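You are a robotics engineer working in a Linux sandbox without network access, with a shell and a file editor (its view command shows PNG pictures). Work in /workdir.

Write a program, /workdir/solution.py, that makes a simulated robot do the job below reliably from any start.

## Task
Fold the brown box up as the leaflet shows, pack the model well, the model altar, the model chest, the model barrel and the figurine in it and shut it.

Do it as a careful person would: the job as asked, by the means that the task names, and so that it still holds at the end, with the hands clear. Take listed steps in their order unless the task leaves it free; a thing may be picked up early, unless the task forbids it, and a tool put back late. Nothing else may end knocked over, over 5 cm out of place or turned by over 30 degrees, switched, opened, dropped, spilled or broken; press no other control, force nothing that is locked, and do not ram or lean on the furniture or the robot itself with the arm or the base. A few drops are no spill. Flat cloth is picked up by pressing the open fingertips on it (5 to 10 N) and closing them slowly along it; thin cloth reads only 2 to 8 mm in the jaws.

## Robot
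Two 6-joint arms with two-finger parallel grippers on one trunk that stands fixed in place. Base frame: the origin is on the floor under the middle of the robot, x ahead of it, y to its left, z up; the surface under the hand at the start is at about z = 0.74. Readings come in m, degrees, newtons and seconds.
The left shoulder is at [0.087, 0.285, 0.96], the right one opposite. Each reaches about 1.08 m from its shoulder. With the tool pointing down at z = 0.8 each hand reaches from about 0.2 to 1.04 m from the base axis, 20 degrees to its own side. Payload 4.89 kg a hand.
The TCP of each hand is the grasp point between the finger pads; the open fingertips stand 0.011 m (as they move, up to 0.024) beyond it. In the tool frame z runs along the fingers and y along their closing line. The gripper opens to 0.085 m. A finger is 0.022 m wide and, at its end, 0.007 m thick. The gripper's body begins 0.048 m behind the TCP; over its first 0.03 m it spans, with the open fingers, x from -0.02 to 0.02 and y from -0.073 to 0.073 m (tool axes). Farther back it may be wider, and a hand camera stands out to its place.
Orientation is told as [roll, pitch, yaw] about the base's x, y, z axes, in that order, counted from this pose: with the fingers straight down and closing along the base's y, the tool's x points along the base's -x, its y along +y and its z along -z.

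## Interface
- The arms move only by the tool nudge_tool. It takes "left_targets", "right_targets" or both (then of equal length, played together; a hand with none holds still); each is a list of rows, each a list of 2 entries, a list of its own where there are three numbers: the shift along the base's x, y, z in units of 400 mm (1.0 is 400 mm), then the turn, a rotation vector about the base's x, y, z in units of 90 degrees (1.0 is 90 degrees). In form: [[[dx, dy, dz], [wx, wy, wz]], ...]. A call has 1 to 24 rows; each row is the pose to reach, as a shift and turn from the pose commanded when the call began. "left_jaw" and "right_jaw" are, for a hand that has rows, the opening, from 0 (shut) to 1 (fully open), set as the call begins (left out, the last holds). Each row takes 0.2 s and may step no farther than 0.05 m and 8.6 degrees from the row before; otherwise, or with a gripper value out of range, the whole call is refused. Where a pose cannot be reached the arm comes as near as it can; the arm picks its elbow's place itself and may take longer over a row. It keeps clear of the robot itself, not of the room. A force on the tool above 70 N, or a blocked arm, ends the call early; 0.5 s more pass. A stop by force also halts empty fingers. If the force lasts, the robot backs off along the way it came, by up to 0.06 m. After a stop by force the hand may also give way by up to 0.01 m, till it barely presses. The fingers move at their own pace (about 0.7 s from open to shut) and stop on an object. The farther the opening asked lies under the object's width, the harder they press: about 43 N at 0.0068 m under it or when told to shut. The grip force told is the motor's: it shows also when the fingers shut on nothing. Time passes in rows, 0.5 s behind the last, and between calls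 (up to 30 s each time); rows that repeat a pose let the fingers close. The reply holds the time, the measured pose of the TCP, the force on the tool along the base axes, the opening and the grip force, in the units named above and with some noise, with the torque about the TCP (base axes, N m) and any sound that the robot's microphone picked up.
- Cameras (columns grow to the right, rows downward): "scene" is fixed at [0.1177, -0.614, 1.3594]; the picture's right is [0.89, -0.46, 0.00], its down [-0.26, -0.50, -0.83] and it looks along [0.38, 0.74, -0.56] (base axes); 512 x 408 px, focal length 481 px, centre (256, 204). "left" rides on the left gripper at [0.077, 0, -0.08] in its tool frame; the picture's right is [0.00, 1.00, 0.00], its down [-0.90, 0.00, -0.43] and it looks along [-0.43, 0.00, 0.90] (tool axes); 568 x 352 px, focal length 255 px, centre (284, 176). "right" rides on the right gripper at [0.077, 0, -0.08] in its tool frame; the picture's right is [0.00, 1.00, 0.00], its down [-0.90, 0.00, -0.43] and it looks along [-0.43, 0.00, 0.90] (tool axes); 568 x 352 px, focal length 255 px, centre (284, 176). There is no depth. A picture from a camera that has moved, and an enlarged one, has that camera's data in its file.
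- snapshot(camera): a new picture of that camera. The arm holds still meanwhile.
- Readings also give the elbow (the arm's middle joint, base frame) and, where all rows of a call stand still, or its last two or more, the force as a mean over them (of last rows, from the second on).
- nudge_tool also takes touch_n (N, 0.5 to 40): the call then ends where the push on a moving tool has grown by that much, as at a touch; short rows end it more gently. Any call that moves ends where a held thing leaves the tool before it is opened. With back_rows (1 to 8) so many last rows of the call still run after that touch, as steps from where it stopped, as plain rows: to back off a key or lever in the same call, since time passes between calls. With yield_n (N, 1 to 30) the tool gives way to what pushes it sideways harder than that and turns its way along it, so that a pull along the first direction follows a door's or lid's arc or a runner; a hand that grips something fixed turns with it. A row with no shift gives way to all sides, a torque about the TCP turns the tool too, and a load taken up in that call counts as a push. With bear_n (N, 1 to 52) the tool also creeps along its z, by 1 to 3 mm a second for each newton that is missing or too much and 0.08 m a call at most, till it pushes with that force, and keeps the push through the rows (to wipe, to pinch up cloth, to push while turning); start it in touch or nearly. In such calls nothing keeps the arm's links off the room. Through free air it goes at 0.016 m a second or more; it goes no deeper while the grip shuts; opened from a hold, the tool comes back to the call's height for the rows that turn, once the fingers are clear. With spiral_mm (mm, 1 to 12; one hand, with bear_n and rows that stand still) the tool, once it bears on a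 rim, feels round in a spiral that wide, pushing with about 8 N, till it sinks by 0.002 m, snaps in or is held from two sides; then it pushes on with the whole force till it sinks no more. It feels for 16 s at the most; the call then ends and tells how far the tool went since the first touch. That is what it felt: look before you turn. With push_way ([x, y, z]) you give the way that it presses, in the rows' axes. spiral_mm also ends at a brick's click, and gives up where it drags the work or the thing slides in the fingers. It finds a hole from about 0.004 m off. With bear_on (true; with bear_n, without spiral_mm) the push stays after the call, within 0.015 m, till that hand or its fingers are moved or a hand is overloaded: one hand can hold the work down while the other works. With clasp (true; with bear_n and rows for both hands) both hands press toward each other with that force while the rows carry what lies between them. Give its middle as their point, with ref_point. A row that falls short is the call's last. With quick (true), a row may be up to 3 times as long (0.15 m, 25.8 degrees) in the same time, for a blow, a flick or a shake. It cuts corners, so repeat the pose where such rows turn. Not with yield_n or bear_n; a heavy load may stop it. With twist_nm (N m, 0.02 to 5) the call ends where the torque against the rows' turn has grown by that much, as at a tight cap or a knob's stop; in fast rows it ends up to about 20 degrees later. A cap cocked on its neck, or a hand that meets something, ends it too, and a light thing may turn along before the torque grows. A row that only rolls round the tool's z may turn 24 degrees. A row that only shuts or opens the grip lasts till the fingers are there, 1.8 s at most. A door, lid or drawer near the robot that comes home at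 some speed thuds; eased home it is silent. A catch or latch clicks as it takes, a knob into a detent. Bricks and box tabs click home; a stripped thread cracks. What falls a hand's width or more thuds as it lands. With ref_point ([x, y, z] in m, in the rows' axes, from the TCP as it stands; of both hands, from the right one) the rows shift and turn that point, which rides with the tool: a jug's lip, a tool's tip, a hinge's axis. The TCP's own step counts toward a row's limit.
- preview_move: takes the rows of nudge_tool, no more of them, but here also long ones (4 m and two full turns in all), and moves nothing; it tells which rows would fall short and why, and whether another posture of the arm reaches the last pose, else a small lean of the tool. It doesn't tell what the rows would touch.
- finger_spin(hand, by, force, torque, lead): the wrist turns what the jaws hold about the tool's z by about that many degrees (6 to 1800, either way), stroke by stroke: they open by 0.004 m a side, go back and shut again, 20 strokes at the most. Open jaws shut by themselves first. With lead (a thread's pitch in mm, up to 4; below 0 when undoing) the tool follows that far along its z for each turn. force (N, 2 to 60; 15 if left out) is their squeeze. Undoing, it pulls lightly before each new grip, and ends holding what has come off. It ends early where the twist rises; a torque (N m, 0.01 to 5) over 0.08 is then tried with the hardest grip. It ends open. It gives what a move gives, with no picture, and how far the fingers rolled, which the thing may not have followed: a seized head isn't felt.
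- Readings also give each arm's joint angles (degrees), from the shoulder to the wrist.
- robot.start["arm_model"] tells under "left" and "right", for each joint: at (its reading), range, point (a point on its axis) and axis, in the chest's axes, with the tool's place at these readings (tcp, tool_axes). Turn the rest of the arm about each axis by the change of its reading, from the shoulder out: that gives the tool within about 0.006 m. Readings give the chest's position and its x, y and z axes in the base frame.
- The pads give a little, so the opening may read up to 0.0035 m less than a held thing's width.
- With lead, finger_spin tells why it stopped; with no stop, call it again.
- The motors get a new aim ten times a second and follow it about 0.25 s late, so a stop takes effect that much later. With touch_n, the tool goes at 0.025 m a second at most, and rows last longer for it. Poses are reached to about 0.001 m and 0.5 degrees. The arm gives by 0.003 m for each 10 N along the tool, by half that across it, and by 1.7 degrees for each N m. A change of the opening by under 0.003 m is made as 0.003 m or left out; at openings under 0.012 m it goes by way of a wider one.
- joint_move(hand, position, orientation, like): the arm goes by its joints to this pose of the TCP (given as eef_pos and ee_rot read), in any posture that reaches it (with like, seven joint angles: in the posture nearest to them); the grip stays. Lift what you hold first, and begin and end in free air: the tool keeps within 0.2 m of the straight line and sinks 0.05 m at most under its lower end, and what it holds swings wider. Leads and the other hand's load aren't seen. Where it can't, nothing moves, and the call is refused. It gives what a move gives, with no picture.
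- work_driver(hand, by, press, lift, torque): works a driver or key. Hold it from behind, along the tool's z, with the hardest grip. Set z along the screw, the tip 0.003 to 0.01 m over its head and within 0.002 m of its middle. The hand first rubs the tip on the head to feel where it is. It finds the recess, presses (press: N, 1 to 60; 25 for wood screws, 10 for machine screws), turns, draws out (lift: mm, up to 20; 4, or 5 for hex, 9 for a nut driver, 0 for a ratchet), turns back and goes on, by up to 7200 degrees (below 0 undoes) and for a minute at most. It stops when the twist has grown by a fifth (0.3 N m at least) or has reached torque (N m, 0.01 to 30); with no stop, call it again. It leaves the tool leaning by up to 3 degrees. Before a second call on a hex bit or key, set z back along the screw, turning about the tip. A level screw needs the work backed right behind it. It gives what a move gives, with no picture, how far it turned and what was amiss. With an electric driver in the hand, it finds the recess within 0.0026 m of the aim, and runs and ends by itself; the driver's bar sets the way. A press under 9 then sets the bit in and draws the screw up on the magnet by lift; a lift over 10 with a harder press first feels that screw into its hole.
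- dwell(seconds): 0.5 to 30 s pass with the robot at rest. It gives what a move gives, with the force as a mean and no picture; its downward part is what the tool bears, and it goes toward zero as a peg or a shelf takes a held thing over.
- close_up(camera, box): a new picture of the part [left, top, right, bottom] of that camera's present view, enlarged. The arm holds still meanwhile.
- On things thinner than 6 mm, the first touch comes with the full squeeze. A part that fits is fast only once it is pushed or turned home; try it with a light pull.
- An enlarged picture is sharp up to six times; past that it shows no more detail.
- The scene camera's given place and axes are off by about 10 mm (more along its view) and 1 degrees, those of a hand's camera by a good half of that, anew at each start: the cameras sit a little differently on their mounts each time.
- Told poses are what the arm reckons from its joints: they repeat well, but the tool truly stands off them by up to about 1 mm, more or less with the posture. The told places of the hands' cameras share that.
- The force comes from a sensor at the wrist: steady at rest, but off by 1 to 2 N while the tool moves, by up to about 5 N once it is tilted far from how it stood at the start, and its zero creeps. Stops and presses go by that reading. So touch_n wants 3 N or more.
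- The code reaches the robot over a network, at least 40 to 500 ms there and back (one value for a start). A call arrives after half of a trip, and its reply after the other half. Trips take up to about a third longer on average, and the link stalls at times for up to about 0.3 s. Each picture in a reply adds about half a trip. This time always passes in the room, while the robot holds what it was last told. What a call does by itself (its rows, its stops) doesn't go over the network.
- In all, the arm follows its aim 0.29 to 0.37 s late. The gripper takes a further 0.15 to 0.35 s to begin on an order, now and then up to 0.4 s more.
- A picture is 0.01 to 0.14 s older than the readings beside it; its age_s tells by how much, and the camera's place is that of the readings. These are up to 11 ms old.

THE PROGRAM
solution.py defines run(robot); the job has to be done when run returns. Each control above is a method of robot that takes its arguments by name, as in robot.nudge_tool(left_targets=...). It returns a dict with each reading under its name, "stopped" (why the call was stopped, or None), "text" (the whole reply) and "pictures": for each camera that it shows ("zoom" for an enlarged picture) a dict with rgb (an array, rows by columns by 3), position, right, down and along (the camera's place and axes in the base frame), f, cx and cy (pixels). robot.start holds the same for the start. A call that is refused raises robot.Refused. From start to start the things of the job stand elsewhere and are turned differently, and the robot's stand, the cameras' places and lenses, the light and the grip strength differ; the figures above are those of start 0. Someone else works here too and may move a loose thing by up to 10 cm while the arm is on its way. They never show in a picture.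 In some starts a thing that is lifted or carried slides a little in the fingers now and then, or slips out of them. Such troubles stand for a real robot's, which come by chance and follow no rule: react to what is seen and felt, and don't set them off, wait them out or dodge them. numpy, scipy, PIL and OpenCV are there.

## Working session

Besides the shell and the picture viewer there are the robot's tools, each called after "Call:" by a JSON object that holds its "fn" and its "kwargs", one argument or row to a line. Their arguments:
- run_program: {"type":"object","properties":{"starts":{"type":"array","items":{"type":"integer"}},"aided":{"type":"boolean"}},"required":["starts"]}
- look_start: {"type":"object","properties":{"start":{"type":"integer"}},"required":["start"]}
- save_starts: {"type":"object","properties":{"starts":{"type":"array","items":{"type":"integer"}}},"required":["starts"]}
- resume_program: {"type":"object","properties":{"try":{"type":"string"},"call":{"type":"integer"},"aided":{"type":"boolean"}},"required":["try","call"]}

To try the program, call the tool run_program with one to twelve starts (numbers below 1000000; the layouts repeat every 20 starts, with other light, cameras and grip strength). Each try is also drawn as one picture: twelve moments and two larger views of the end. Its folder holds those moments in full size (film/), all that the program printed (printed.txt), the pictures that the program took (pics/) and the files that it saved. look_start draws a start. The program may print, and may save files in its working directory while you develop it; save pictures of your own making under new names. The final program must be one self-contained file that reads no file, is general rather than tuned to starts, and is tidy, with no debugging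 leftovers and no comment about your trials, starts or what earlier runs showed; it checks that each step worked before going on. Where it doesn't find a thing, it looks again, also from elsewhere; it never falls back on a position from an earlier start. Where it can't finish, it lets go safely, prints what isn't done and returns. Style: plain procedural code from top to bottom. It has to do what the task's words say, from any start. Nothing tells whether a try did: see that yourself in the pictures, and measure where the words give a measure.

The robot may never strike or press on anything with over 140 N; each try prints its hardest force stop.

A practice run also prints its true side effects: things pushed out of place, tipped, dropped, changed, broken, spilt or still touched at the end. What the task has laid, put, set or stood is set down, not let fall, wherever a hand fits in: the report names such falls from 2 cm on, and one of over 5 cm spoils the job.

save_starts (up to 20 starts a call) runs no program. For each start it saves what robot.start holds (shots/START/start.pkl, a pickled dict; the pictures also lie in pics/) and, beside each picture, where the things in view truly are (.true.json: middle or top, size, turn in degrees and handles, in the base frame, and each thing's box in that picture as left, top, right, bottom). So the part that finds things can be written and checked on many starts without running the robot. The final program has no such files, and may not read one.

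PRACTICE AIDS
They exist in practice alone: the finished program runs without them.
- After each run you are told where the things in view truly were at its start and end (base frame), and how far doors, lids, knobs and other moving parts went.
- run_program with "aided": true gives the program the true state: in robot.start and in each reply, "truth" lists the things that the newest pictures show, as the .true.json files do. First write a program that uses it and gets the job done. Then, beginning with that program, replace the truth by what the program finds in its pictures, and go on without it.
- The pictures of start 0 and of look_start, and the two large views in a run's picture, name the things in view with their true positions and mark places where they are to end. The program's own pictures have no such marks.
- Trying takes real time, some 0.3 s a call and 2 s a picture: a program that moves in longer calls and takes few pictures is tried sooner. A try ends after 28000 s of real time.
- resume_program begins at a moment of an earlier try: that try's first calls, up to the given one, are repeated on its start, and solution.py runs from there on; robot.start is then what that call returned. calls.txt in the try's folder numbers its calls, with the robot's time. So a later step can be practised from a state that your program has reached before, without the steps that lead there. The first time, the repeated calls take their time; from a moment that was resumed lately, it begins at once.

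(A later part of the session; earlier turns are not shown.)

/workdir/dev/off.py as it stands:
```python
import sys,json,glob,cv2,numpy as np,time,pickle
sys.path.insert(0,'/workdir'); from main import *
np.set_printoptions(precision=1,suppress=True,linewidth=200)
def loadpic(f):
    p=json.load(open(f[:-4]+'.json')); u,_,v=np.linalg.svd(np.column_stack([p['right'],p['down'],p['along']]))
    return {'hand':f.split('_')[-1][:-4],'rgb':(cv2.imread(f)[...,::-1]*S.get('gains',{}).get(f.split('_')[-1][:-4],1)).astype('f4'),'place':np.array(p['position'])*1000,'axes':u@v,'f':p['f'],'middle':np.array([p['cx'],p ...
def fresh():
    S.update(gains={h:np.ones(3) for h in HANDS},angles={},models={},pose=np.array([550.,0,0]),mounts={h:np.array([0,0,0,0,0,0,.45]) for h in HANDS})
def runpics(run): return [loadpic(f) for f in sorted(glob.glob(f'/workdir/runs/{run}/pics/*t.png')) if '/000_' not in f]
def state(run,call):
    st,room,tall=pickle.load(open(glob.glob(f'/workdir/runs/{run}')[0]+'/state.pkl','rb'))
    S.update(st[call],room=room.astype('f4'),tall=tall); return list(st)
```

```bash
cd /workdir; sed -i "s/S.update(copy.deepcopy(st),room=/S.update(copy.deepcopy(st),placed=set(),room=/" dev/cases.py; grep LOCATE runs/043_start12/log.txt | tail -6 | cut -c1-230; echo; for s in 1 2 6 7 19; do grep LOCATE runs/043_start$s/log.txt | tail -1 | sed 's/ls:.*lf:/lf:/' | cut -c1-150; done; echo; sed -n '/^  345 /,/^  360 /p' runs/043_start7/log.txt | cut -c1-140; python3 dev/cases.py '043*' s | cut -c1-200
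```

```text
LOCATE 614 pic 120 2 True [349, 369] pose [582.2  -5.7  89.7] ls:90/89 rs:90/89 rfe:90 rbe:90/88 lfe:90 lbe:90/87 fw:90 wt:90 iw:90 rlw:88/86 llw:89/88 lf:58/58 bw:41/41 true [582.  -6.] 90.0
LOCATE 627 pic 122 2 True [336, 259] pose [560.7  -2.9  -0.1] ls:90 rs:90 rfe:90/90 rbe:90 lfe:90/90 lbe:90 fw:90/90 wt:90/82 iw:90/97 rlw:88/86 llw:89/88 lf:58/58 bw:41 true [561.  -4.] 0.0
LOCATE 652 pic 124 2 True [317, 393] pose [560.2  -6.   -0. ] ls:90 rs:90 rfe:90/90 rbe:90 lfe:90/90 lbe:90 fw:90/90 wt:90/82 iw:90/97 rlw:88/88 llw:89/88 lf:60/86 bw:87 l:84/94 true [561.  -7.] 0.0
LOCATE 677 pic 126 2 True [278, 261] pose [560.2  -6.5  -0.1] ls:90 rs:90 rfe:90 rbe:90/89 lfe:90/90 lbe:90/89 fw:90/90 wt:90/82 iw:90/97 rlw:88 llw:89 lf:86/86 bw:86/88 l:86/94 true [561.  -7.] 0.0
LOCATE 702 pic 128 2 True [377, 299] pose [560.3  -7.6  -0.3] ls:90 rs:90 rfe:90/90 rbe:90 lfe:90/90 lbe:90/89 fw:90/90 wt:90/82 iw:90/97 rlw:88 llw:89 lf:87/86 bw:85/88 l:89/94 true [561.  -8.] 0.0
LOCATE 727 pic 130 2 True [378, 295] pose [560.2  -7.4  -0.2] ls:90 rs:90 rfe:90/90 rbe:90 lfe:90/90 lbe:90/89 fw:90/90 wt:90/82 iw:90/97 rlw:88 llw:89 lf:87/86 bw:85/88 l:88/94 true [561.  -8.] 0.0

LOCATE 595 pic 112 2 True [286, 282] pose [560.4  64.2  -0. ] lf:66/86 bw:88/88 l:94/94 true [560.  64.] 0.0
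LOCATE 513 pic 105 2 True [316, 339] pose [561.2  26.4   0.7] lf:67/86 bw:88 l:88/94 true [561.  27.] 1.0
LOCATE 500 pic 96 2 True [283, 285] pose [531.5 -71.9   0.6] lf:86/86 bw:87/88 l:94/93 true [533. -72.] 0.0
LOCATE 549 pic 120 2 True [339, 343] pose [532.1  66.7   0.4] lf:67/86 bw:88 l:88/94 true [532.  66.] 0.0
LOCATE 536 pic 106 2 True [331, 342] pose [539.8 -62.1  -0.1] lf:69/87 bw:88 l:87/93 true [540. -62.] 0.0

  345 t749 stand_off<pack_models r(436.4 -53.4 283.3) F(-0 0 0) o84.7
  346 t752 look_down_on<pack_models l(-202.2 -31.1 158.9) F(0 -0 -0) o85.3
MEASURE 347 pic 75 figurine [419.9 268.9  45.   23.   23. ] [(array([420., 268., 753.]), -58.0, 0)]
  348 t754 pick_up<pack_model l(-203.5 -107.9 161.2) F(0 0 -0) o45.2
  349 t759 feel_way<pick_up l(-203.3 -107.6 61.7) F(-0 -0 -0) o45.2
MEASURE 350 pic 76 figurine [416.5 269.3  14.   23.   23. ] [(array([420., 268., 753.]), -58.0, 0)]
  351 t762 feel_way<pick_up l(-202.9 -108.5 5.6) F(-0 0 -0) o45.2
  352 t764 set_jaw<pick_up l(-203.0 -108.7 5.0) F(-0 -1 5) o13.9
  353 t766 feel_way<carry l(-202.9 -108.9 5.1) F(-0 0 -1) o13.9 >>TOUCH
MISHAP 353 the figurine caught on something
  354 t766 feel_way<recover l(-202.8 -108.8 5.0) F(0 -1 2) o13.9
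  355 t768 set_jaw<recover l(-203.1 -109.0 3.6) F(0 -0 -0) o24.1
  356 t770 recover<recover l(-203.1 -109.1 63.7) F(-0 -0 -1) o24.1
  357 t771 rise<recover l(-202.9 -109.4 180.4) F(-0 -0 -1) o24.1
  358 t774 survey_pictures<survey l(-104.3 -140.0 318.5) F(-0 0 -1) o85.3 r(235.3 -142.3 318.2) F(1 0 -1) o84.7
  361 t776 survey_pictures<survey l(-102.8 15.5 318.1) F(-0 -0 -0) o85.3 r(237.1 12.6 318.4) F(1 0 -0) o84.7
  364 t779 survey_pictures<survey l(-101.3 169.8 319.3) F(-0 0 -0) o85.3 r(238.1 166.7 318.2) F(0 0 -0) o84.7
LOCATE 366 pic 77 6 True [349, 349, 390, 450, 232, 201] pose [530.1  66.9 -89.5] ls:90 rs:90 rfe:90 rbe:90 lfe:90 lbe:90/88 fw:90 wt:90 iw:9
MODELS []  chest[484. -82.]e[2. 0.] figurine[419.9 268.9]e[-0.1 -1.1] well[ 434. -138.]e[0. 1.] barrel[544. 250.]e[-1.  1.] altar[760. 220.]
  367 t784 stand_off<pack_models r(437.0 -53.9 282.8) F(-0 1 -0) o84.7
  368 t787 look_down_on<pack_models l(-202.5 -31.3 160.2) F(-0 0 -0) o85.3
MEASURE 369 pic 83 figurine [419.5 270.5  45.   23.   23. ] [(array([420., 270., 753.]), -59.0, 0)]
  370 t790 pick_up<pack_model l(-204.6 -108.9 161.7) F(-0 0 -1) o45.2
  371 t794 feel_way<pick_up l(-204.8 -108.8 62.8) F(-0 0 -0) o45.2
MEASURE 372 pic 84 figurine [416.3 270.8 180.   23.   23. ] [(array([420., 270., 753.]), -59.0, 0)]
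  373 t798 feel_way<pick_up l(-204.7 -108.9 5.9) F(-0 0 0) o45.2
  374 t800 set_jaw<pick_up l(-204.6 -108.5 5.0) F(-0 -1 5) o13.9
  375 t804 feel_way<carry l(-204.7 -109.0 69.0) F(-0 -0 -1) o13.9
  376 t808 carry<pack_model l(11.9 -1.4 69.3) F(-1 -0 -1) o13.9
  377 t811 feel_way<set_down l(11.7 -1.6 20.3) F(-0 0 0) o13.9
  378 t814 feel_way<set_down l(11.7 -1.4 7.4) F(-0 -0 0) o13.9 >>TOUCH
  379 t816 feel_way<set_down l(12.2 -1.7 7.4) F(-0 0 0) o13.9 >>TOUCH
  380 t817 feel_way<set_down l(12.3 -1.9 7.5) F(-1 0 0) o13.9 >>TOUCH
  381 t819 feel_way<set_down l(12.2 -1.9 7.4) F(-0 0 -0) o13.9 >>TOUCH
  382 t820 feel_way<set_down l(12.3 -1.9 7.4) F(-0 0 0) o13.9 >>TOUCH
  383 t822 feel_way<set_down l(12.2 -2.0 7.5) F(-0 -0 1) o13.9 >>TOUCH
  384 t824 set_jaw<set_down l(12.2 -2.0 8.2) F(-0 -0 0) o29.9
  385 t825 set_down<pack_model l(12.3 -2.1 59.9) F(-0 0 -1) o29.9
  386 t827 rise<set_down l(11.5 -1.9 180.1) F(-0 -0 -1) o29.9
  387 t830 stand_off<pack_models l(-303.7 -47.2 269.9) F(-0 -1 -0) o29.9
  388 t833 look_down_on<pack_models r(12.8 75.5 159.5) F(0 -0 0) o84.7
MEASURE 389 pic 85 figurine [529.2  54.4  45.   23.   23. ] [(array([529.,  55., 755.]), -59.0, 0)]
  390 t834 stand_off<pack_models l(-303.7 -47.1 269.9) F(0 -0 -0) o29.9
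  391 t836 look_down_on<pack_models r(205.6 -21.3 159.4) F(0 0 -0) o84.7
MEASURE 392 pic 86 model well [ 434.1 -138.9   45.    35.    35. ] [(array([ 434., -139.,  749.]), -95.0, 0)]
  393 t838 pick_up<pack_model r(205.6 -98.5 163.4) F(0 0 -0) o56.8
  394 t842 feel_way<pick_up r(205.4 -98.1 63.4) F(-0 -0 -0) o56.8
MEASURE 395 pic 87 model well [ 435.7 -138.2  173.3   37.1   41.4] [(array([ 434., -139.,  749.]), -95.0, 0)]
  396 t846 feel_way<pick_up r(205.3 -97.9 11.5) F(-0 1 -0) o56.8
  397 t848 set_jaw<pick_up r(205.1 -97.9 8.3) F(-0 -0 1) o34.8
  398 t851 feel_way<carry r(204.6 -98.0 74.1) F(0 0 -1) o34.8
  399 t856 carry<pack_model r(-32.0 -22.5 73.9) F(-0 0 -0) o34.8
  400 t858 feel_way<set_down r(-32.1 -22.3 25.0) F(0 -0 -1) o34.8
  401 t861 feel_way<set_down r(-32.1 -22.4 10.7) F(0 0 3) o34.8
  402 t863 set_jaw<set_down r(-32.1 -22.7 11.3) F(0 0 0) o44.4
  403 t865 set_down<pack_model r(-32.1 -22.6 61.5) F(-0 0 -1) o44.4
  404 t866 rise<set_down r(-31.3 -22.5 182.5) F(-0 -0 -1) o44.4
  405 t870 stand_off<pack_models r(436.6 -53.9 271.9) F(-0 0 -0) o44.4
  406 t872 look_down_on<pack_models l(-31.0 53.6 160.0) F(-0 -0 -0) o84.7
MEASURE 407 pic 88 model well [506.3  99.7  90.   35.   35. ] [(array([507.,  98., 751.]), -95.0, 0)]
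  408 t873 stand_off<pack_models r(436.9 -54.0 271.9) F(-0 0 -0) o44.4
  409 t876 look_down_on<pack_models l(-150.6 308.0 159.5) F(-0 -1 0) o84.7
MEASURE 410 pic 89 model altar [760.8 220.3  50.4  23.   38. ] [(array([761., 220., 750.]), -129.0, 0)]
  411 t877 stand_off<slide r(436.6 -53.9 271.9) F(-0 0 -1) o44.4
  412 t880 slide<bring l(-76.3 -15.7 208.3) F(-0 0 -1) o24.1
  413 t881 approach<slide l(-76.3 -15.4 79.4) F(-0 -0 0) o24.1
  414 t884 feel_way<approach l(-75.9 -14.9 28.2) F(-0 -0 0) o24.1
  415 t886 set_jaw<slide l(-76.0 -15.0 28.3) F(-0 -1 0) o2.3
  416 t889 slide<bring l(-76.1 -14.6 29.1) F(-1 -0 -0) o2.3
  417 t891 set_jaw<slide l(-76.0 -14.6 29.1) F(-0 -0 -0) o22.0
  418 t892 rise<slide l(-76.2 -14.5 179.8) F(-0 -0 -1) o22.0
  419 t896 inspect<bring l(-123.3 60.8 210.2) F(0 -1 -1) o0.0 r(123.7 58.3 211.1) F(1 0 -1) o0.0
LOCATE 421 pic 90 2 True [346, 386] pose [531.8  21.6 -89.3] ls:90/90 rs:90/89 rfe:90/90 rbe:90/88 lfe:90 lbe:90/88 fw:90 wt:90 iw:90 rlw:91
  422 t900 survey_pictures<survey l(-150.1 -139.8 317.7) F(0 -0 -0) o85.3 r(190.4 -143.8 318.3) F(-0 0 -0) o85.3
  425 t903 survey_pictures<survey l(-148.5 14.5 318.2) F(-0 -0 -0) o85.3 r(192.0 11.2 317.9) F(-0 -0 -0) o85.3
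  428 t906 survey_pictures<survey l(-146.2 168.9 317.9) F(-0 -0 -0) o85.3 r(193.6 165.0 319.1) F(0 0 -0) o85.3
LOCATE 430 pic 92 6 True [306, 331, 377, 471, 216, 221] pose [531.5  21.9 -89.2] ls:90 rs:90 rfe:90 rbe:90 lfe:90 lbe:90/88 fw:90 wt:90 iw:9
MODELS []  chest[484. -82.]e[2. 0.] figurine[530.9   9.1]e[ 0.9 -0.9] well[508.1  54.4]e[0.1 1.4] barrel[544. 250.]e[-1.  1.] altar[760.8 22
  431 t911 stand_off<pack_models r(391.5 -56.2 283.7) F(-0 1 -0) o85.3
  432 t913 look_down_on<pack_models l(-194.3 308.0 159.6) F(-0 -0 -0) o85.3
MEASURE 433 pic 98 model altar [760.4 220.2  50.4  23.   38. ] [(array([761., 220., 750.]), -129.0, 0)]
  434 t917 pick_up<pack_model l(-195.1 231.3 161.4) F(0 0 0) o45.2
  435 t921 feel_way<pick_up l(-195.0 231.0 61.8) F(-0 -0 0) o45.2
MEASURE 436 pic 99 model altar [763.4 223.2  50.7  26.1  44.4] [(array([761., 220., 750.]), -129.0, 0)]
  437 t925 feel_way<pick_up l(-195.0 231.7 10.0) F(-0 -0 0) o45.2
  438 t927 set_jaw<pick_up l(-194.9 231.8 7.8) F(-0 -0 0) o22.9
  439 t930 feel_way<carry l(-195.2 231.6 70.0) F(-0 -0 -1) o22.9
  440 t936 carry<pack_model l(-111.5 12.8 69.7) F(-1 -0 -1) o22.9
  441 t938 carry<pack_model l(-33.9 24.3 69.9) F(-1 -0 -0) o22.9
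  442 t941 feel_way<set_down l(-34.3 23.7 24.3) F(-0 -1 0) o22.9
  443 t944 feel_way<set_down l(-34.3 23.6 10.1) F(-1 -1 2) o22.9
  444 t946 set_jaw<set_down l(-34.1 23.6 9.8) F(0 -0 -0) o32.5
  445 t947 set_down<pack_model l(-34.0 23.5 61.0) F(0 -0 -0) o32.8
  446 t949 rise<set_down l(-34.0 24.3 180.7) F(-0 -0 -0) o32.8
  447 t950 stand_off<pack_models r(391.5 -56.2 283.7) F(-0 0 -0) o85.3
  448 t952 look_down_on<pack_models l(-33.1 100.9 159.8) F(-0 -1 -0) o85.3
MEASURE 449 pic 100 model altar [554.4  57.3   1.2  23.   38. ] [(array([555.,  57., 753.]), -179.0, 0)]
  450 t955 stand_off<pack_models l(-348.6 -47.1 283.3) F(-0 -1 -1) o85.3
  451 t958 look_down_on<pack_models r(104.7 27.9 159.9) F(-0 0 -0) o85.3
MEASURE 452 pic 101 model chest [482.8 -82.2 180.   22.   32. ] [(array([482., -82., 751.]), -1.0, 0)]
  453 t959 stand_off<slide l(-348.7 -46.9 283.3) F(-0 -0 0) o85.3
  454 t960 slide<bring r(76.6 -14.9 208.9) F(-0 0 -1) o23.5
  455 t962 approach<slide r(77.0 -14.8 79.1) F(-0 1 -0) o23.5
  456 t965 feel_way<approach r(76.2 -15.1 29.1) F(-0 0 -0) o23.5
  457 t967 set_jaw<slide r(76.1 -15.0 29.1) F(-0 0 -0) o2.3
  458 t970 slide<bring r(75.9 -15.0 29.3) F(1 0 -0) o2.3
  459 t972 set_jaw<slide r(75.9 -14.9 29.3) F(0 0 -1) o22.0
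  460 t973 rise<slide r(75.9 -15.1 180.0) F(-0 0 -0) o22.0
  461 t977 inspect<bring l(-123.0 61.1 210.4) F(-0 -1 0) o0.0 r(123.8 57.1 210.8) F(1 1 -1) o0.0
LOCATE 463 pic 102 2 True [310, 360] pose [531.7  67.8 -89.2] ls:90/90 rs:90/89 rfe:90/90 rbe:90/88 lfe:90 lbe:90/88 fw:90 wt:90 iw:90 rlw:9
  464 t981 survey_pictures<survey l(-104.2 -140.2 317.6) F(-0 -0 -0) o85.3 r(235.4 -145.2 317.9) F(-0 0 -0) o85.3
  467 t983 survey_pictures<survey l(-102.1 15.2 318.5) F(-0 -1 0) o85.3 r(237.3 9.6 318.2) F(-0 -0 0) o85.3
  470 t985 survey_pictures<survey l(-100.4 170.0 318.6) F(-1 -1 0) o85.3 r(239.7 164.5 318.5) F(0 0 0) o85.3
LOCATE 472 pic 104 6 True [347, 347, 377, 436, 232, 203] pose [531.2  67.8 -89.3] ls:90 rs:90 rfe:90 rbe:90 lfe:90 lbe:90/88 fw:90 wt:90 iw:
MODELS []  chest[482.8 -82.2]e[ 0.8 -0.2] figurine[531.1  55. ]e[ 2.1 -1. ] well[508.2 100.3]e[1.2 1.3] barrel[544. 250.]e[-1.  1.] altar[55
  473 t989 stand_off<pack_models l(-302.9 -47.4 282.6) F(-0 -0 -0) o85.3
  474 t991 look_down_on<pack_models r(149.6 26.2 160.1) F(-0 0 -0) o85.3
MEASURE 475 pic 110 model chest [482.8 -82.5 180.   22.   32. ] [(array([482., -82., 751.]), -1.0, 0)]
  476 t993 pick_up<pack_model r(149.4 -50.6 161.9) F(-0 1 -1) o44.1
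  477 t998 feel_way<pick_up r(149.1 -50.1 62.2) F(-0 0 -0) o44.1
MEASURE 478 pic 111 model chest [483.5 -81.8 180.   24.5  43.5] [(array([482., -82., 751.]), -1.0, 0)]
  479 t1001 feel_way<pick_up r(149.7 -50.6 9.9) F(-0 -0 -0) o44.1
  480 t1003 set_jaw<pick_up r(149.6 -50.6 7.8) F(-0 0 0) o22.0
  481 t1007 feel_way<carry r(149.8 -51.1 69.9) F(-0 1 -1) o22.0
  482 t1011 carry<pack_model r(39.7 27.8 70.2) F(-0 0 -1) o22.0
  483 t1014 feel_way<set_down r(40.5 28.6 24.2) F(0 -0 -0) o22.0
  484 t1016 feel_way<set_down r(40.0 28.9 10.4) F(-0 -0 2) o22.0
  485 t1019 set_jaw<set_down r(40.0 28.8 10.0) F(-0 0 -0) o31.9
  486 t1020 set_down<pack_model r(40.2 28.7 60.4) F(-1 0 -0) o31.9
  487 t1022 rise<set_down r(40.2 28.7 181.0) F(-0 1 -1) o31.9
  488 t1023 stand_off<pack_models l(-302.8 -47.4 282.7) F(-0 -0 0) o85.3
  489 t1025 look_down_on<pack_models r(41.3 105.9 160.2) F(0 0 -0) o85.3
MEASURE 490 pic 112 model chest [560.7  27.2 180.   22.   32. ] [(array([560.,  28., 753.]), 1.0, 0)]
  491 t1028 stand_off<pack_models r(437.5 -56.9 283.2) F(-0 0 -1) o85.3
  492 t1030 look_down_on<pack_models l(-181.3 92.3 159.8) F(-1 -1 0) o85.3
MEASURE 493 pic 113 model barrel [544.  249.8  90.   24.   24. ] [(array([545., 249., 752.]), 110.0, 0)]
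  494 t1032 pick_up<pack_model l(-181.6 15.2 161.7) F(-0 -0 0) o46.4
  495 t1036 feel_way<pick_up l(-181.7 15.3 62.5) F(-0 -0 1) o46.4
MEASURE 496 pic 114 model barrel [549.5 250.6 116.6  24.   24. ] [(array([545., 249., 752.]), 110.0, 0)]
  497 t1040 feel_way<pick_up l(-182.2 15.3 10.6) F(-0 -0 1) o46.4
  498 t1042 set_jaw<pick_up l(-182.2 15.3 8.4) F(-1 -1 0) o24.1
  499 t1045 feel_way<carry l(-182.0 14.9 69.7) F(-0 -1 -0) o24.1
  500 t1049 carry<pack_model l(37.5 -28.2 69.7) F(-1 -0 -0) o24.1
  501 t1052 feel_way<set_down l(38.3 -27.5 24.4) F(-0 -1 0) o24.1
  502 t1055 feel_way<set_down l(38.0 -27.7 10.6) F(-1 -1 3) o24.1
  503 t1057 set_jaw<set_down l(38.1 -27.7 10.4) F(-0 -1 0) o33.9
  504 t1058 set_down<pack_model l(37.9 -27.8 61.4) F(-0 -0 -0) o33.9
  505 t1060 rise<set_down l(38.0 -27.9 181.2) F(-0 -1 0) o33.9
  506 t1063 stand_off<pack_models l(-302.6 -47.1 271.2) F(-0 -0 0) o33.9
  507 t1066 look_down_on<pack_models r(39.5 49.1 159.4) F(-0 0 0) o85.3
MEASURE 508 pic 115 model barrel [505.8  29.3 135.   24.   24. ] [(array([504.,  29., 754.]), 111.0, 0)]
  509 t1070 inspect<run l(-122.9 60.7 211.3) F(-0 -1 -0) o0.0 r(124.1 57.7 211.2) F(0 1 -1) o0.0
LOCATE 511 pic 116 2 True [319, 361] pose [531.6  67.5 -89.2] ls:90/90 rs:90/89 rfe:90/90 rbe:90/88 lfe:90 lbe:90/88 fw:90 wt:90 iw:90 rlw:9
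  512 t1074 stand_off<slide r(437.4 -57.9 270.1) F(0 0 0) o0.0
  513 t1078 slide<bring l(-75.3 -14.7 209.8) F(-0 -0 -0) o24.1
  514 t1079 approach<slide l(-76.1 -14.4 79.8) F(-0 -1 0) o24.1
  515 t1082 feel_way<approach l(-76.7 -15.3 28.2) F(0 -1 0) o24.1
  516 t1085 set_jaw<slide l(-76.3 -15.6 28.3) F(0 -1 0) o2.3
  517 t1090 slide<bring l(-77.1 -10.4 28.9) F(-1 0 -0) o2.3
  518 t1091 slide<bring l(-76.4 -14.9 29.3) F(-1 0 0) o2.3
  519 t1093 set_jaw<slide l(-76.3 -14.9 29.2) F(-0 0 -0) o22.0
  520 t1095 rise<slide l(-76.1 -14.8 179.5) F(-1 0 0) o22.0
  521 t1100 inspect<bring l(-2.8 174.8 209.6) F(-1 0 -0) o0.0 r(-1.0 -79.6 213.2) F(1 -1 -0) o0.0
  522 t1102 inspect<bring l(-0.9 183.2 210.9) F(-1 -0 0) o0.0 r(0.5 -65.1 210.5) F(1 -0 -1) o0.0
LOCATE 524 pic 118 2 True [175, 233] pose [532.5  68.8   0.1] ls:90 rs:90 rfe:90/90 rbe:90 lfe:90/90 lbe:90 fw:90/89 wt:90/86 iw:90/93 rlw:9
  525 t1107 tuck_lid<shut_lid l(-0.1 285.0 170.2) F(-1 -0 -0) o80.3 r(-0.1 -122.7 110.0) F(1 -2 -2) o0.0
  526 t1111 feel_way<tuck_lid r(1.2 -63.3 49.1) F(1 -2 -2) o0.0
  527 t1115 tuck_lid<shut_lid l(-0.2 110.0 115.9) F(-1 1 -0) o80.0 l:5
  528 t1118 tuck_lid<shut_lid l(-0.1 60.4 93.5) F(-1 1 1) o80.3 bw:90 l:30
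  529 t1120 tuck_lid<shut_lid l(-0.7 40.1 67.9) F(-0 0 1) o80.3 l:54
  530 t1121 tuck_lid<shut_lid l(-0.1 29.6 62.8) F(-1 1 1) o80.3 l:61
  531 t1124 tuck_lid<shut_lid r(0.7 -82.4 77.6) F(1 -2 -3) o0.0 rlw:87
  532 t1125 tuck_lid<shut_lid l(0.1 28.5 60.9) F(-1 1 1) o80.3 l:64
  533 t1129 tuck_lid<shut_lid r(0.5 -50.0 62.0) F(2 -4 -3) o0.0 lf:108
  534 t1131 tuck_lid<shut_lid l(0.1 26.0 56.4) F(-1 2 2) o80.3 r(0.2 -54.0 57.4) F(1 -3 -3) o0.0 l:72 lf:103
  535 t1132 tuck_lid<shut_lid r(0.5 -80.1 69.5) F(1 -1 -3) o0.0 lf:99
  536 t1134 tuck_lid<shut_lid l(-0.1 25.0 52.9) F(-0 1 1) o80.3 l:78
  537 t1135 tuck_lid<shut_lid l(-0.4 23.7 49.9) F(-1 0 1) o80.3 l:85 lf:93
  538 t1136 tuck_lid<shut_lid l(-0.1 22.7 47.6) F(-1 -0 1) o80.3 bw:87 l:90 lf:90
  539 t1138 tuck_lid<shut_lid l(-0.5 22.5 45.3) F(-1 0 1) o80.3 l:92
  540 t1139 tuck_lid<shut_lid l(-0.5 22.5 44.4) F(-0 1 2) o80.3 lf:86
  541 t1147 tuck_lid<shut_lid l(-0.5 22.7 44.2) F(-1 1 1) o80.3 r(0.5 -79.8 69.5) F(1 -1 -3) o0.0
  542 t1149 tuck_lid<shut_lid l(-0.3 24.1 51.6) F(-1 0 -0) o80.3
  543 t1152 tuck_lid<shut_lid l(-0.2 28.0 111.7) F(-1 -0 0) o80.3
  544 t1153 rise<tuck_lid l(-0.2 28.2 191.5) F(-1 -0 0) o80.3
  545 t1154 rise<tuck_lid r(0.7 -80.7 186.9) F(1 -1 -2) o0.0
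  546 t1163 shut_lid<run l(-0.3 28.2 191.4) F(-1 0 0) o80.3 r(0.9 -80.6 186.7) F(1 -1 -3) o0.0
  547 t1167 inspect<shut_lid l(-0.1 182.8 210.0) F(-1 -0 0) o0.0 r(-0.0 -64.8 210.5) F(1 -0 -1) o0.0
LOCATE 549 pic 120 2 True [339, 343] pose [532.1  66.7   0.4] ls:90 rs:90 rfe:90/90 rbe:90 lfe:90/90 lbe:90 fw:90/89 wt:90/85 iw:90/94 rlw:9
END pose [532.1  66.7   0.4] ls:90 rs:90 rfe:90/90 rbe:90 lfe:90/90 lbe:90 fw:90/89 wt:90/85 iw:90/94 rlw:91/88 llw:91/89 lf:67/86 bw:88 l:8
043_start6 380 model well top s/429_left.png [509.7 -30.7   3.6  35.   35. ] (array([512., -33., 751.]), 82.0, 0) aim [511.3 -32.1]
('figurine', False) 10 [3.8 4.9]
('figurine', True) 18 [0.9 2.4]
('model altar', False) 6 [3.6 4. ]
('model altar', True) 14 [1.1 2.3]
('model barrel', False) 7 [3.9 5.2]
('model barrel', True) 14 [1.1 1.8]
('model chest', False) 8 [1.8 3.8]
('model chest', True) 16 [1.4 2.9]
('model well', False) 7 [1.7 2.4]
('model well', True) 14 [1.5 3.3]
```

```bash
cd /workdir && cat build.sh && wc -l src/*.py && cat src/a_base.py
```

```text
#!/bin/bash
# build.sh [final]
cd /workdir/src; cat a_base.py b_vision.py c_models.py d_fold.py > ../main.py
if [ "$1" = final ]; then cp ../main.py ../solution.py; else cat ../main.py dbg.py > ../solution.py; fi
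python3 -m py_compile ../solution.py && wc -l ../main.py
  330 src/a_base.py
  332 src/b_vision.py
  220 src/c_models.py
  525 src/d_fold.py
   86 src/dbg.py
 1493 total
"""Fold the brown box, pack the five models into it and shut it.

Lengths are in mm and angles in degrees. The box frame has its origin on the table under the middle
of the box's floor, with X to the right side, Y towards the lid and Z up. A box pose is (x, y, yaw)
in the base frame. A tool pose is (place, axes); its heading is 0 with the camera towards the robot.
"""
import re

import cv2
import numpy as np
from scipy.ndimage import map_coordinates
from scipy.optimize import least_squares
from scipy.spatial.transform import Rotation

HANDS = ('left', 'right')
SIDE_OF = {'left': 1, 'right': -1}
SIDE_NAME = {-1: 'left', 1: 'right'}
TABLE = 740.0
CARD = 2.4
FULL_OPENING = 85.0
UP = np.array([0.0, 0.0, 1.0])
DOWN = -UP
TOOL_DOWN = np.diag([-1.0, 1.0, -1.0])
HOVER = 110.0           # fingertip height that clears the walls
CRUISE = 180.0          # fingertip height that clears the raised lid
CREASE_TIME = 8.0       # a crease is held so long, to take its set
CREASE_SET = 0.59       # share of the bend that a crease keeps
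CARD_COLOUR = np.array([1.195, 1.0, 0.725])
FRONT_CREASES = ('front wall', 'wall top', 'inner wall')
TRIES = 4

# Model: width, length, height and its place in the box.
MODELS = {
    'figurine': (23, 23, 26, (13, -2)),
    'model well': (35, 35, 18, (-31, -20)),
    'model altar': (23, 38, 21, (-33, 24)),
    'model chest': (22, 32, 22, (37, 28)),
    'model barrel': (24, 24, 24, (38, -28)),
}

# Map of the table, seen from above.
CELL = 2.0
CORNER = np.array([200.0, -560.0])
GRID = CORNER + CELL * np.stack(np.indices((400, 540)), -1)

S = {}


class Mishap(Exception):
    """A move did not go as planned; its step can be tried again."""


class Unfinished(Exception):
    """A step could not be done."""


# ---------------------------------------------------------------- geometry

def sin(angle):
    return np.sin(np.radians(angle))


def cos(angle):
    return np.cos(np.radians(angle))


def turn(axis, angle=1.0):
    return Rotation.from_rotvec(np.radians(angle) * np.asarray(axis, float)).as_matrix()


def unit(vector):
    return vector / np.linalg.norm(vector, axis=-1, keepdims=True)


def wrap(angle):
    return (angle + 180) % 360 - 180


def to_base(points, pose=None):
    x, y, yaw = S['pose'] if pose is None else pose
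    return np.asarray(points, float) @ turn(UP, yaw).T + (x, y, TABLE)


def to_box(places, pose=None):
    """X and Y in the box frame of places on the table."""
    x, y, yaw = S['pose'] if pose is None else pose
    return (np.asarray(places, float)[..., :2] - (x, y)) @ turn(UP, yaw)[:2, :2]


def blank_panels():
    """Each panel of the blank: its parent, a point of its hinge, its outward way, its outline."""
    def both(half):
        return half + [(-x, y) for x, y in half[::-1]]

    panels = {
        'floor': (None, (0, 0), (0, 1), both([(76.2, -60.6), (76.2, 60.6)])),
        'front wall': ('floor', (0, -60.6), (0, -1), both([(77, -109.5), (77, -60.6)])),
        'wall top': ('front wall', (0, -109.5), (0, -1), both([(74, -114.8), (77, -109.5)])),
        'inner wall': ('wall top', (0, -114.8), (0, -1), both([
            (24, -162.2), (26, -164.6), (57, -164.6), (59, -162.2), (70.9, -162.2), (73.7, -114.8)])),
        'back wall': ('floor', (0, 60.6), (0, 1), both([(77, 60.6), (77, 109)])),
        'lid': ('back wall', (0, 109), (0, 1), both([(72.2, 109), (72.2, 221.6)])),
        'lid flap': ('lid', (0, 221.6), (0, 1), both([(67.5, 221.6), (55.9, 262)])),
    }
    for side, name in SIDE_NAME.items():
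        for part, parent, hinge, outward, outline in (
            ('side', 'floor', (76.2, 0), (1, 0), [(76.2, -57.8), (124.7, -57.8), (124.7, 57.8), (76.2, 57.8)]),
            ('front ear', f'{name} side', (0, -57.8), (0, -1),
             [(78, -57.8), (78, -118.1), (113.3, -118.1), (123.1, -98), (123.1, -57.8)]),
            ('back ear', f'{name} side', (0, 57.8), (0, 1),
             [(78, 57.8), (78, 112), (112.9, 112), (123.1, 92.5), (123.1, 57.8)]),
            ('lid wing', 'lid', (72.2, 0), (1, 0),
             [(72.2, 115), (80.5, 116.5), (88.3, 121.3), (96.4, 130), (104.6, 142.3), (113.3, 160),
              (113.2, 200), (72.2, 216)]),
        ):
            flip = np.array([side, 1])
            panels[f'{name} {part}'] = (parent, hinge * flip, outward * flip, outline * flip)
    return panels


def edge_marks(outline):
    """Points along an outline: on the lower face, on the upper face, and a step farther on."""
    corners = np.column_stack([outline, np.zeros(len(outline))])
    marks = []
    for start, end in zip(corners, np.roll(corners, -1, 0)):
        for distance in np.arange(3, np.linalg.norm(end - start) - 2.9, 3):
            point = start + unit(end - start) * distance
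            marks.append((point, point + CARD * UP, point + unit(end - start)))
    return np.array(marks)


PANELS = blank_panels()
OUTLINES = {name: np.column_stack([panel[3], np.full(len(panel[3]), CARD / 2)]) for name, panel in PANELS.items()}
MARKS = {name: edge_marks(panel[3]) for name, panel in PANELS.items()}


def folded(points, pose=None, angles=None):
    """Where the points of each panel of the flat blank are on the folded box, in the base frame."""
    x, y, yaw = S['pose'] if pose is None else pose
    angles = S['angles'] if angles is None else angles
    frames = {None: (turn(UP, yaw), np.array([x, y, TABLE]))}
    for name, (parent, hinge, outward, _) in PANELS.items():
        axes, origin = frames[parent]
        if name in angles:
            bend = turn((outward[1], -outward[0], 0), angles[name])
            pivot = np.array([*hinge, CARD / 2])
            axes, origin = axes @ bend, origin + axes @ (pivot - bend @ pivot)
        frames[name] = axes, origin
    return [points[name] @ frames[name][0].T + frames[name][1] for name in PANELS]


def finger_reach(opening):
    """How far the fingertips stand beyond the TCP."""
    return np.sqrt(57.5 ** 2 - (opening / 2 - 5.7) ** 2) - 33.2


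def tool(tip, along=DOWN, camera=(1, 0, 0), opening=0):
    """Tool pose from the middle of the fingertips, their way and the camera's side, in the box frame."""
    along = unit(np.asarray(along, float))
    across = unit(np.cross(along, camera))
    axes = turn(UP, S['pose'][2]) @ np.column_stack([np.cross(across, along), across, along])
    return to_base(tip) - axes[:, 2] * finger_reach(opening), axes


def upright(place, height, heading=0.0, opening=0):
    """Tool pose with the fingers straight down, their tips so high over a place on the table."""
    return np.array([*place[:2], TABLE + height + finger_reach(opening)]), turn(UP, heading) @ TOOL_DOWN


def shifted(pose, shift):
    return pose[0] + shift, pose[1]


def hand_at(side):
    """The hand that is on this side (-1 or 1) of the box."""
    return 'left' if side * sin(S['pose'][2]) > 0 else 'right'


def nearer_side():
    """The side of the box whose hand has the shorter way."""
    return 1 if hand_at(1) == ('left' if S['pose'][1] > 0 else 'right') else -1


# ---------------------------------------------------------------- motion

def reading(hand, name):
    return np.array(S['reply'][f'{hand}_{name}'])


def measured(hand):
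    axes = Rotation.from_euler('xyz', reading(hand, 'ee_rot'), degrees=True).as_matrix() @ TOOL_DOWN
    return reading(hand, 'eef_pos') * 1000, axes


def gap(hand):
    return float(reading(hand, 'opening')) * 1000


def force(hand):
    """Force on the tool, in the box frame."""
    return reading(hand, 'force') @ turn(UP, S['pose'][2])


def sync(hand):
    S['aim'][hand] = measured(hand)


def wrist_heading(hand, heading):
    """The heading within the range that this wrist can turn through."""
    middle = -20 * SIDE_OF[hand]
    return wrap(heading - middle) + middle


def twist_and_tilt(hand, start, end):
    first, last = (wrist_heading(hand, np.degrees(np.arctan2(-axes[1, 0], -axes[0, 0]))) for _, axes in (start, end))
    tilt = Rotation.from_matrix(turn(UP, first - last) @ end[1] @ start[1].T).as_rotvec(degrees=True)
    return last - first, tilt


def split_into_rows(paths, step, swing):
    """Cut the hands' paths into rows of equal number that are short enough."""
    rows = {hand: [S['aim'][hand]] for hand in paths}
    for index in range(max(map(len, paths.values()))):
        legs = {}
        for hand, path in paths.items():
            start, end = rows[hand][-1], path[min(index, len(path) - 1)]
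            legs[hand] = (start, end[0] - start[0], *twist_and_tilt(hand, start, end))
        size = max(max(np.linalg.norm(shift) / step, (abs(twist) + np.linalg.norm(tilt)) / swing)
                   for _, shift, twist, tilt in legs.values())
        count = max(1, int(np.ceil(size - 1e-6)))
        for hand, (start, shift, twist, tilt) in legs.items():
            rows[hand] += [(start[0] + shift * share, turn(UP, twist * share) @ turn(tilt, share) @ start[1])
                           for share in np.arange(1, count + 1) / count]
    return {hand: poses[1:] for hand, poses in rows.items()}


def listen(reply):
    S['reply'] = reply
    S['clicks'] += sum(line.count('click') for line in reply['text'].splitlines() if 'heard' in line)


def move(paths, jaws=None, step=40.0, swing=8.0, **options):
    """Lead the hands through their poses. Returns True where a touch that was asked for ended it."""
    rows = split_into_rows(paths, step, swing)
    while any(rows.values()):
        call = dict(options)
        for hand, poses in rows.items():
            place, axes = S['aim'][hand]
            call[f'{hand}_targets'] = [
                [((p - place) / 400).tolist(), (Rotation.from_matrix(q @ axes.T).as_rotvec(degrees=True) / 90).tolist()]
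                for p, q in poses[:24]]
            if jaws and hand in jaws:
                call[f'{hand}_jaw'] = float(np.clip(jaws[hand] / FULL_OPENING, 0, 1))
        listen(S['robot'].nudge_tool(**call))
        stop, text = S['reply']['stopped'], S['reply']['text']
        short = 'out of reach' in text
        for hand, poses in rows.items():
            S['aim'][hand] = measured(hand) if stop or short or 'bear_n' in options else poses[:24][-1]
        if short:
            raise Mishap('a pose is out of reach')
        if not stop:
            rows = {hand: poses[24:] for hand, poses in rows.items()}
        elif 'left the tool' in stop and not S['carrying']:
            # The fingers only brushed the card, so the path goes on.
            row = int(re.search(r'stopped in row (\d+)', text).group(1))
            rows = split_into_rows({hand: poses[row - 1:] for hand, poses in rows.items()}, step, swing)
        elif 'as much as was asked' in stop:
            return True
        else:
            raise Mishap(stop)
    return False


def go(hand, poses, jaw=None, **options):
    return move({hand: poses}, None if jaw is None else {hand: jaw}, **options)


def set_jaw(hand, opening):
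    go(hand, [S['aim'][hand]] * 4, opening)


def wait(seconds):
    listen(S['robot'].dwell(seconds=seconds))


def feel_way(hand, pose, step=5.0):
    """Go to a pose, but stop at a touch. Returns how far short of the pose the hand then is."""
    free = reading(hand, 'force')
    for _ in range(6):
        if not go(hand, [pose], step=step, touch_n=5):
            return 0.0
        if np.linalg.norm(reading(hand, 'force') - free) > 2.5:
            break
    return np.linalg.norm(measured(hand)[0] - pose[0])


def approach(hand, pose, jaw, lead=HOVER):
    """Come to a pose along the fingers, feeling for anything that is in the way."""
    go(hand, [shifted(pose, -pose[1][:, 2] * lead), shifted(pose, -pose[1][:, 2] * 50)], jaw)
    sync(hand)
    if feel_way(hand, pose) > 2:
        raise Mishap('something is in the way of the fingers')


def withdraw(hand, distance, **options):
    """Draw the hand back along its fingers."""
    place, axes = S['aim'][hand]
    go(hand, [(place - axes[:, 2] * distance, axes)], **options)


def rise(hand, height):
    place, axes = S['aim'][hand]
    climb = TABLE + height + finger_reach(0) - place[2]
    if climb > 0:
        go(hand, [(place + UP * climb, axes)])


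def lookout(hand):
    """A pose over the box from which this hand's camera sees all of it."""
    corners = np.concatenate(folded(OUTLINES))
    x, y = np.clip((corners.min(0) + corners.max(0))[:2] / 2, (400, -150), (650, 150))
    side = SIDE_OF[hand]
    place, axes = upright((x, y + 130 * side), 210, -90 * side)
    return place, turn((-side, 0, 0), 15) @ axes


def stand_off(hand):
    go(hand, [upright((480, 370 * SIDE_OF[hand]), 270)])
```

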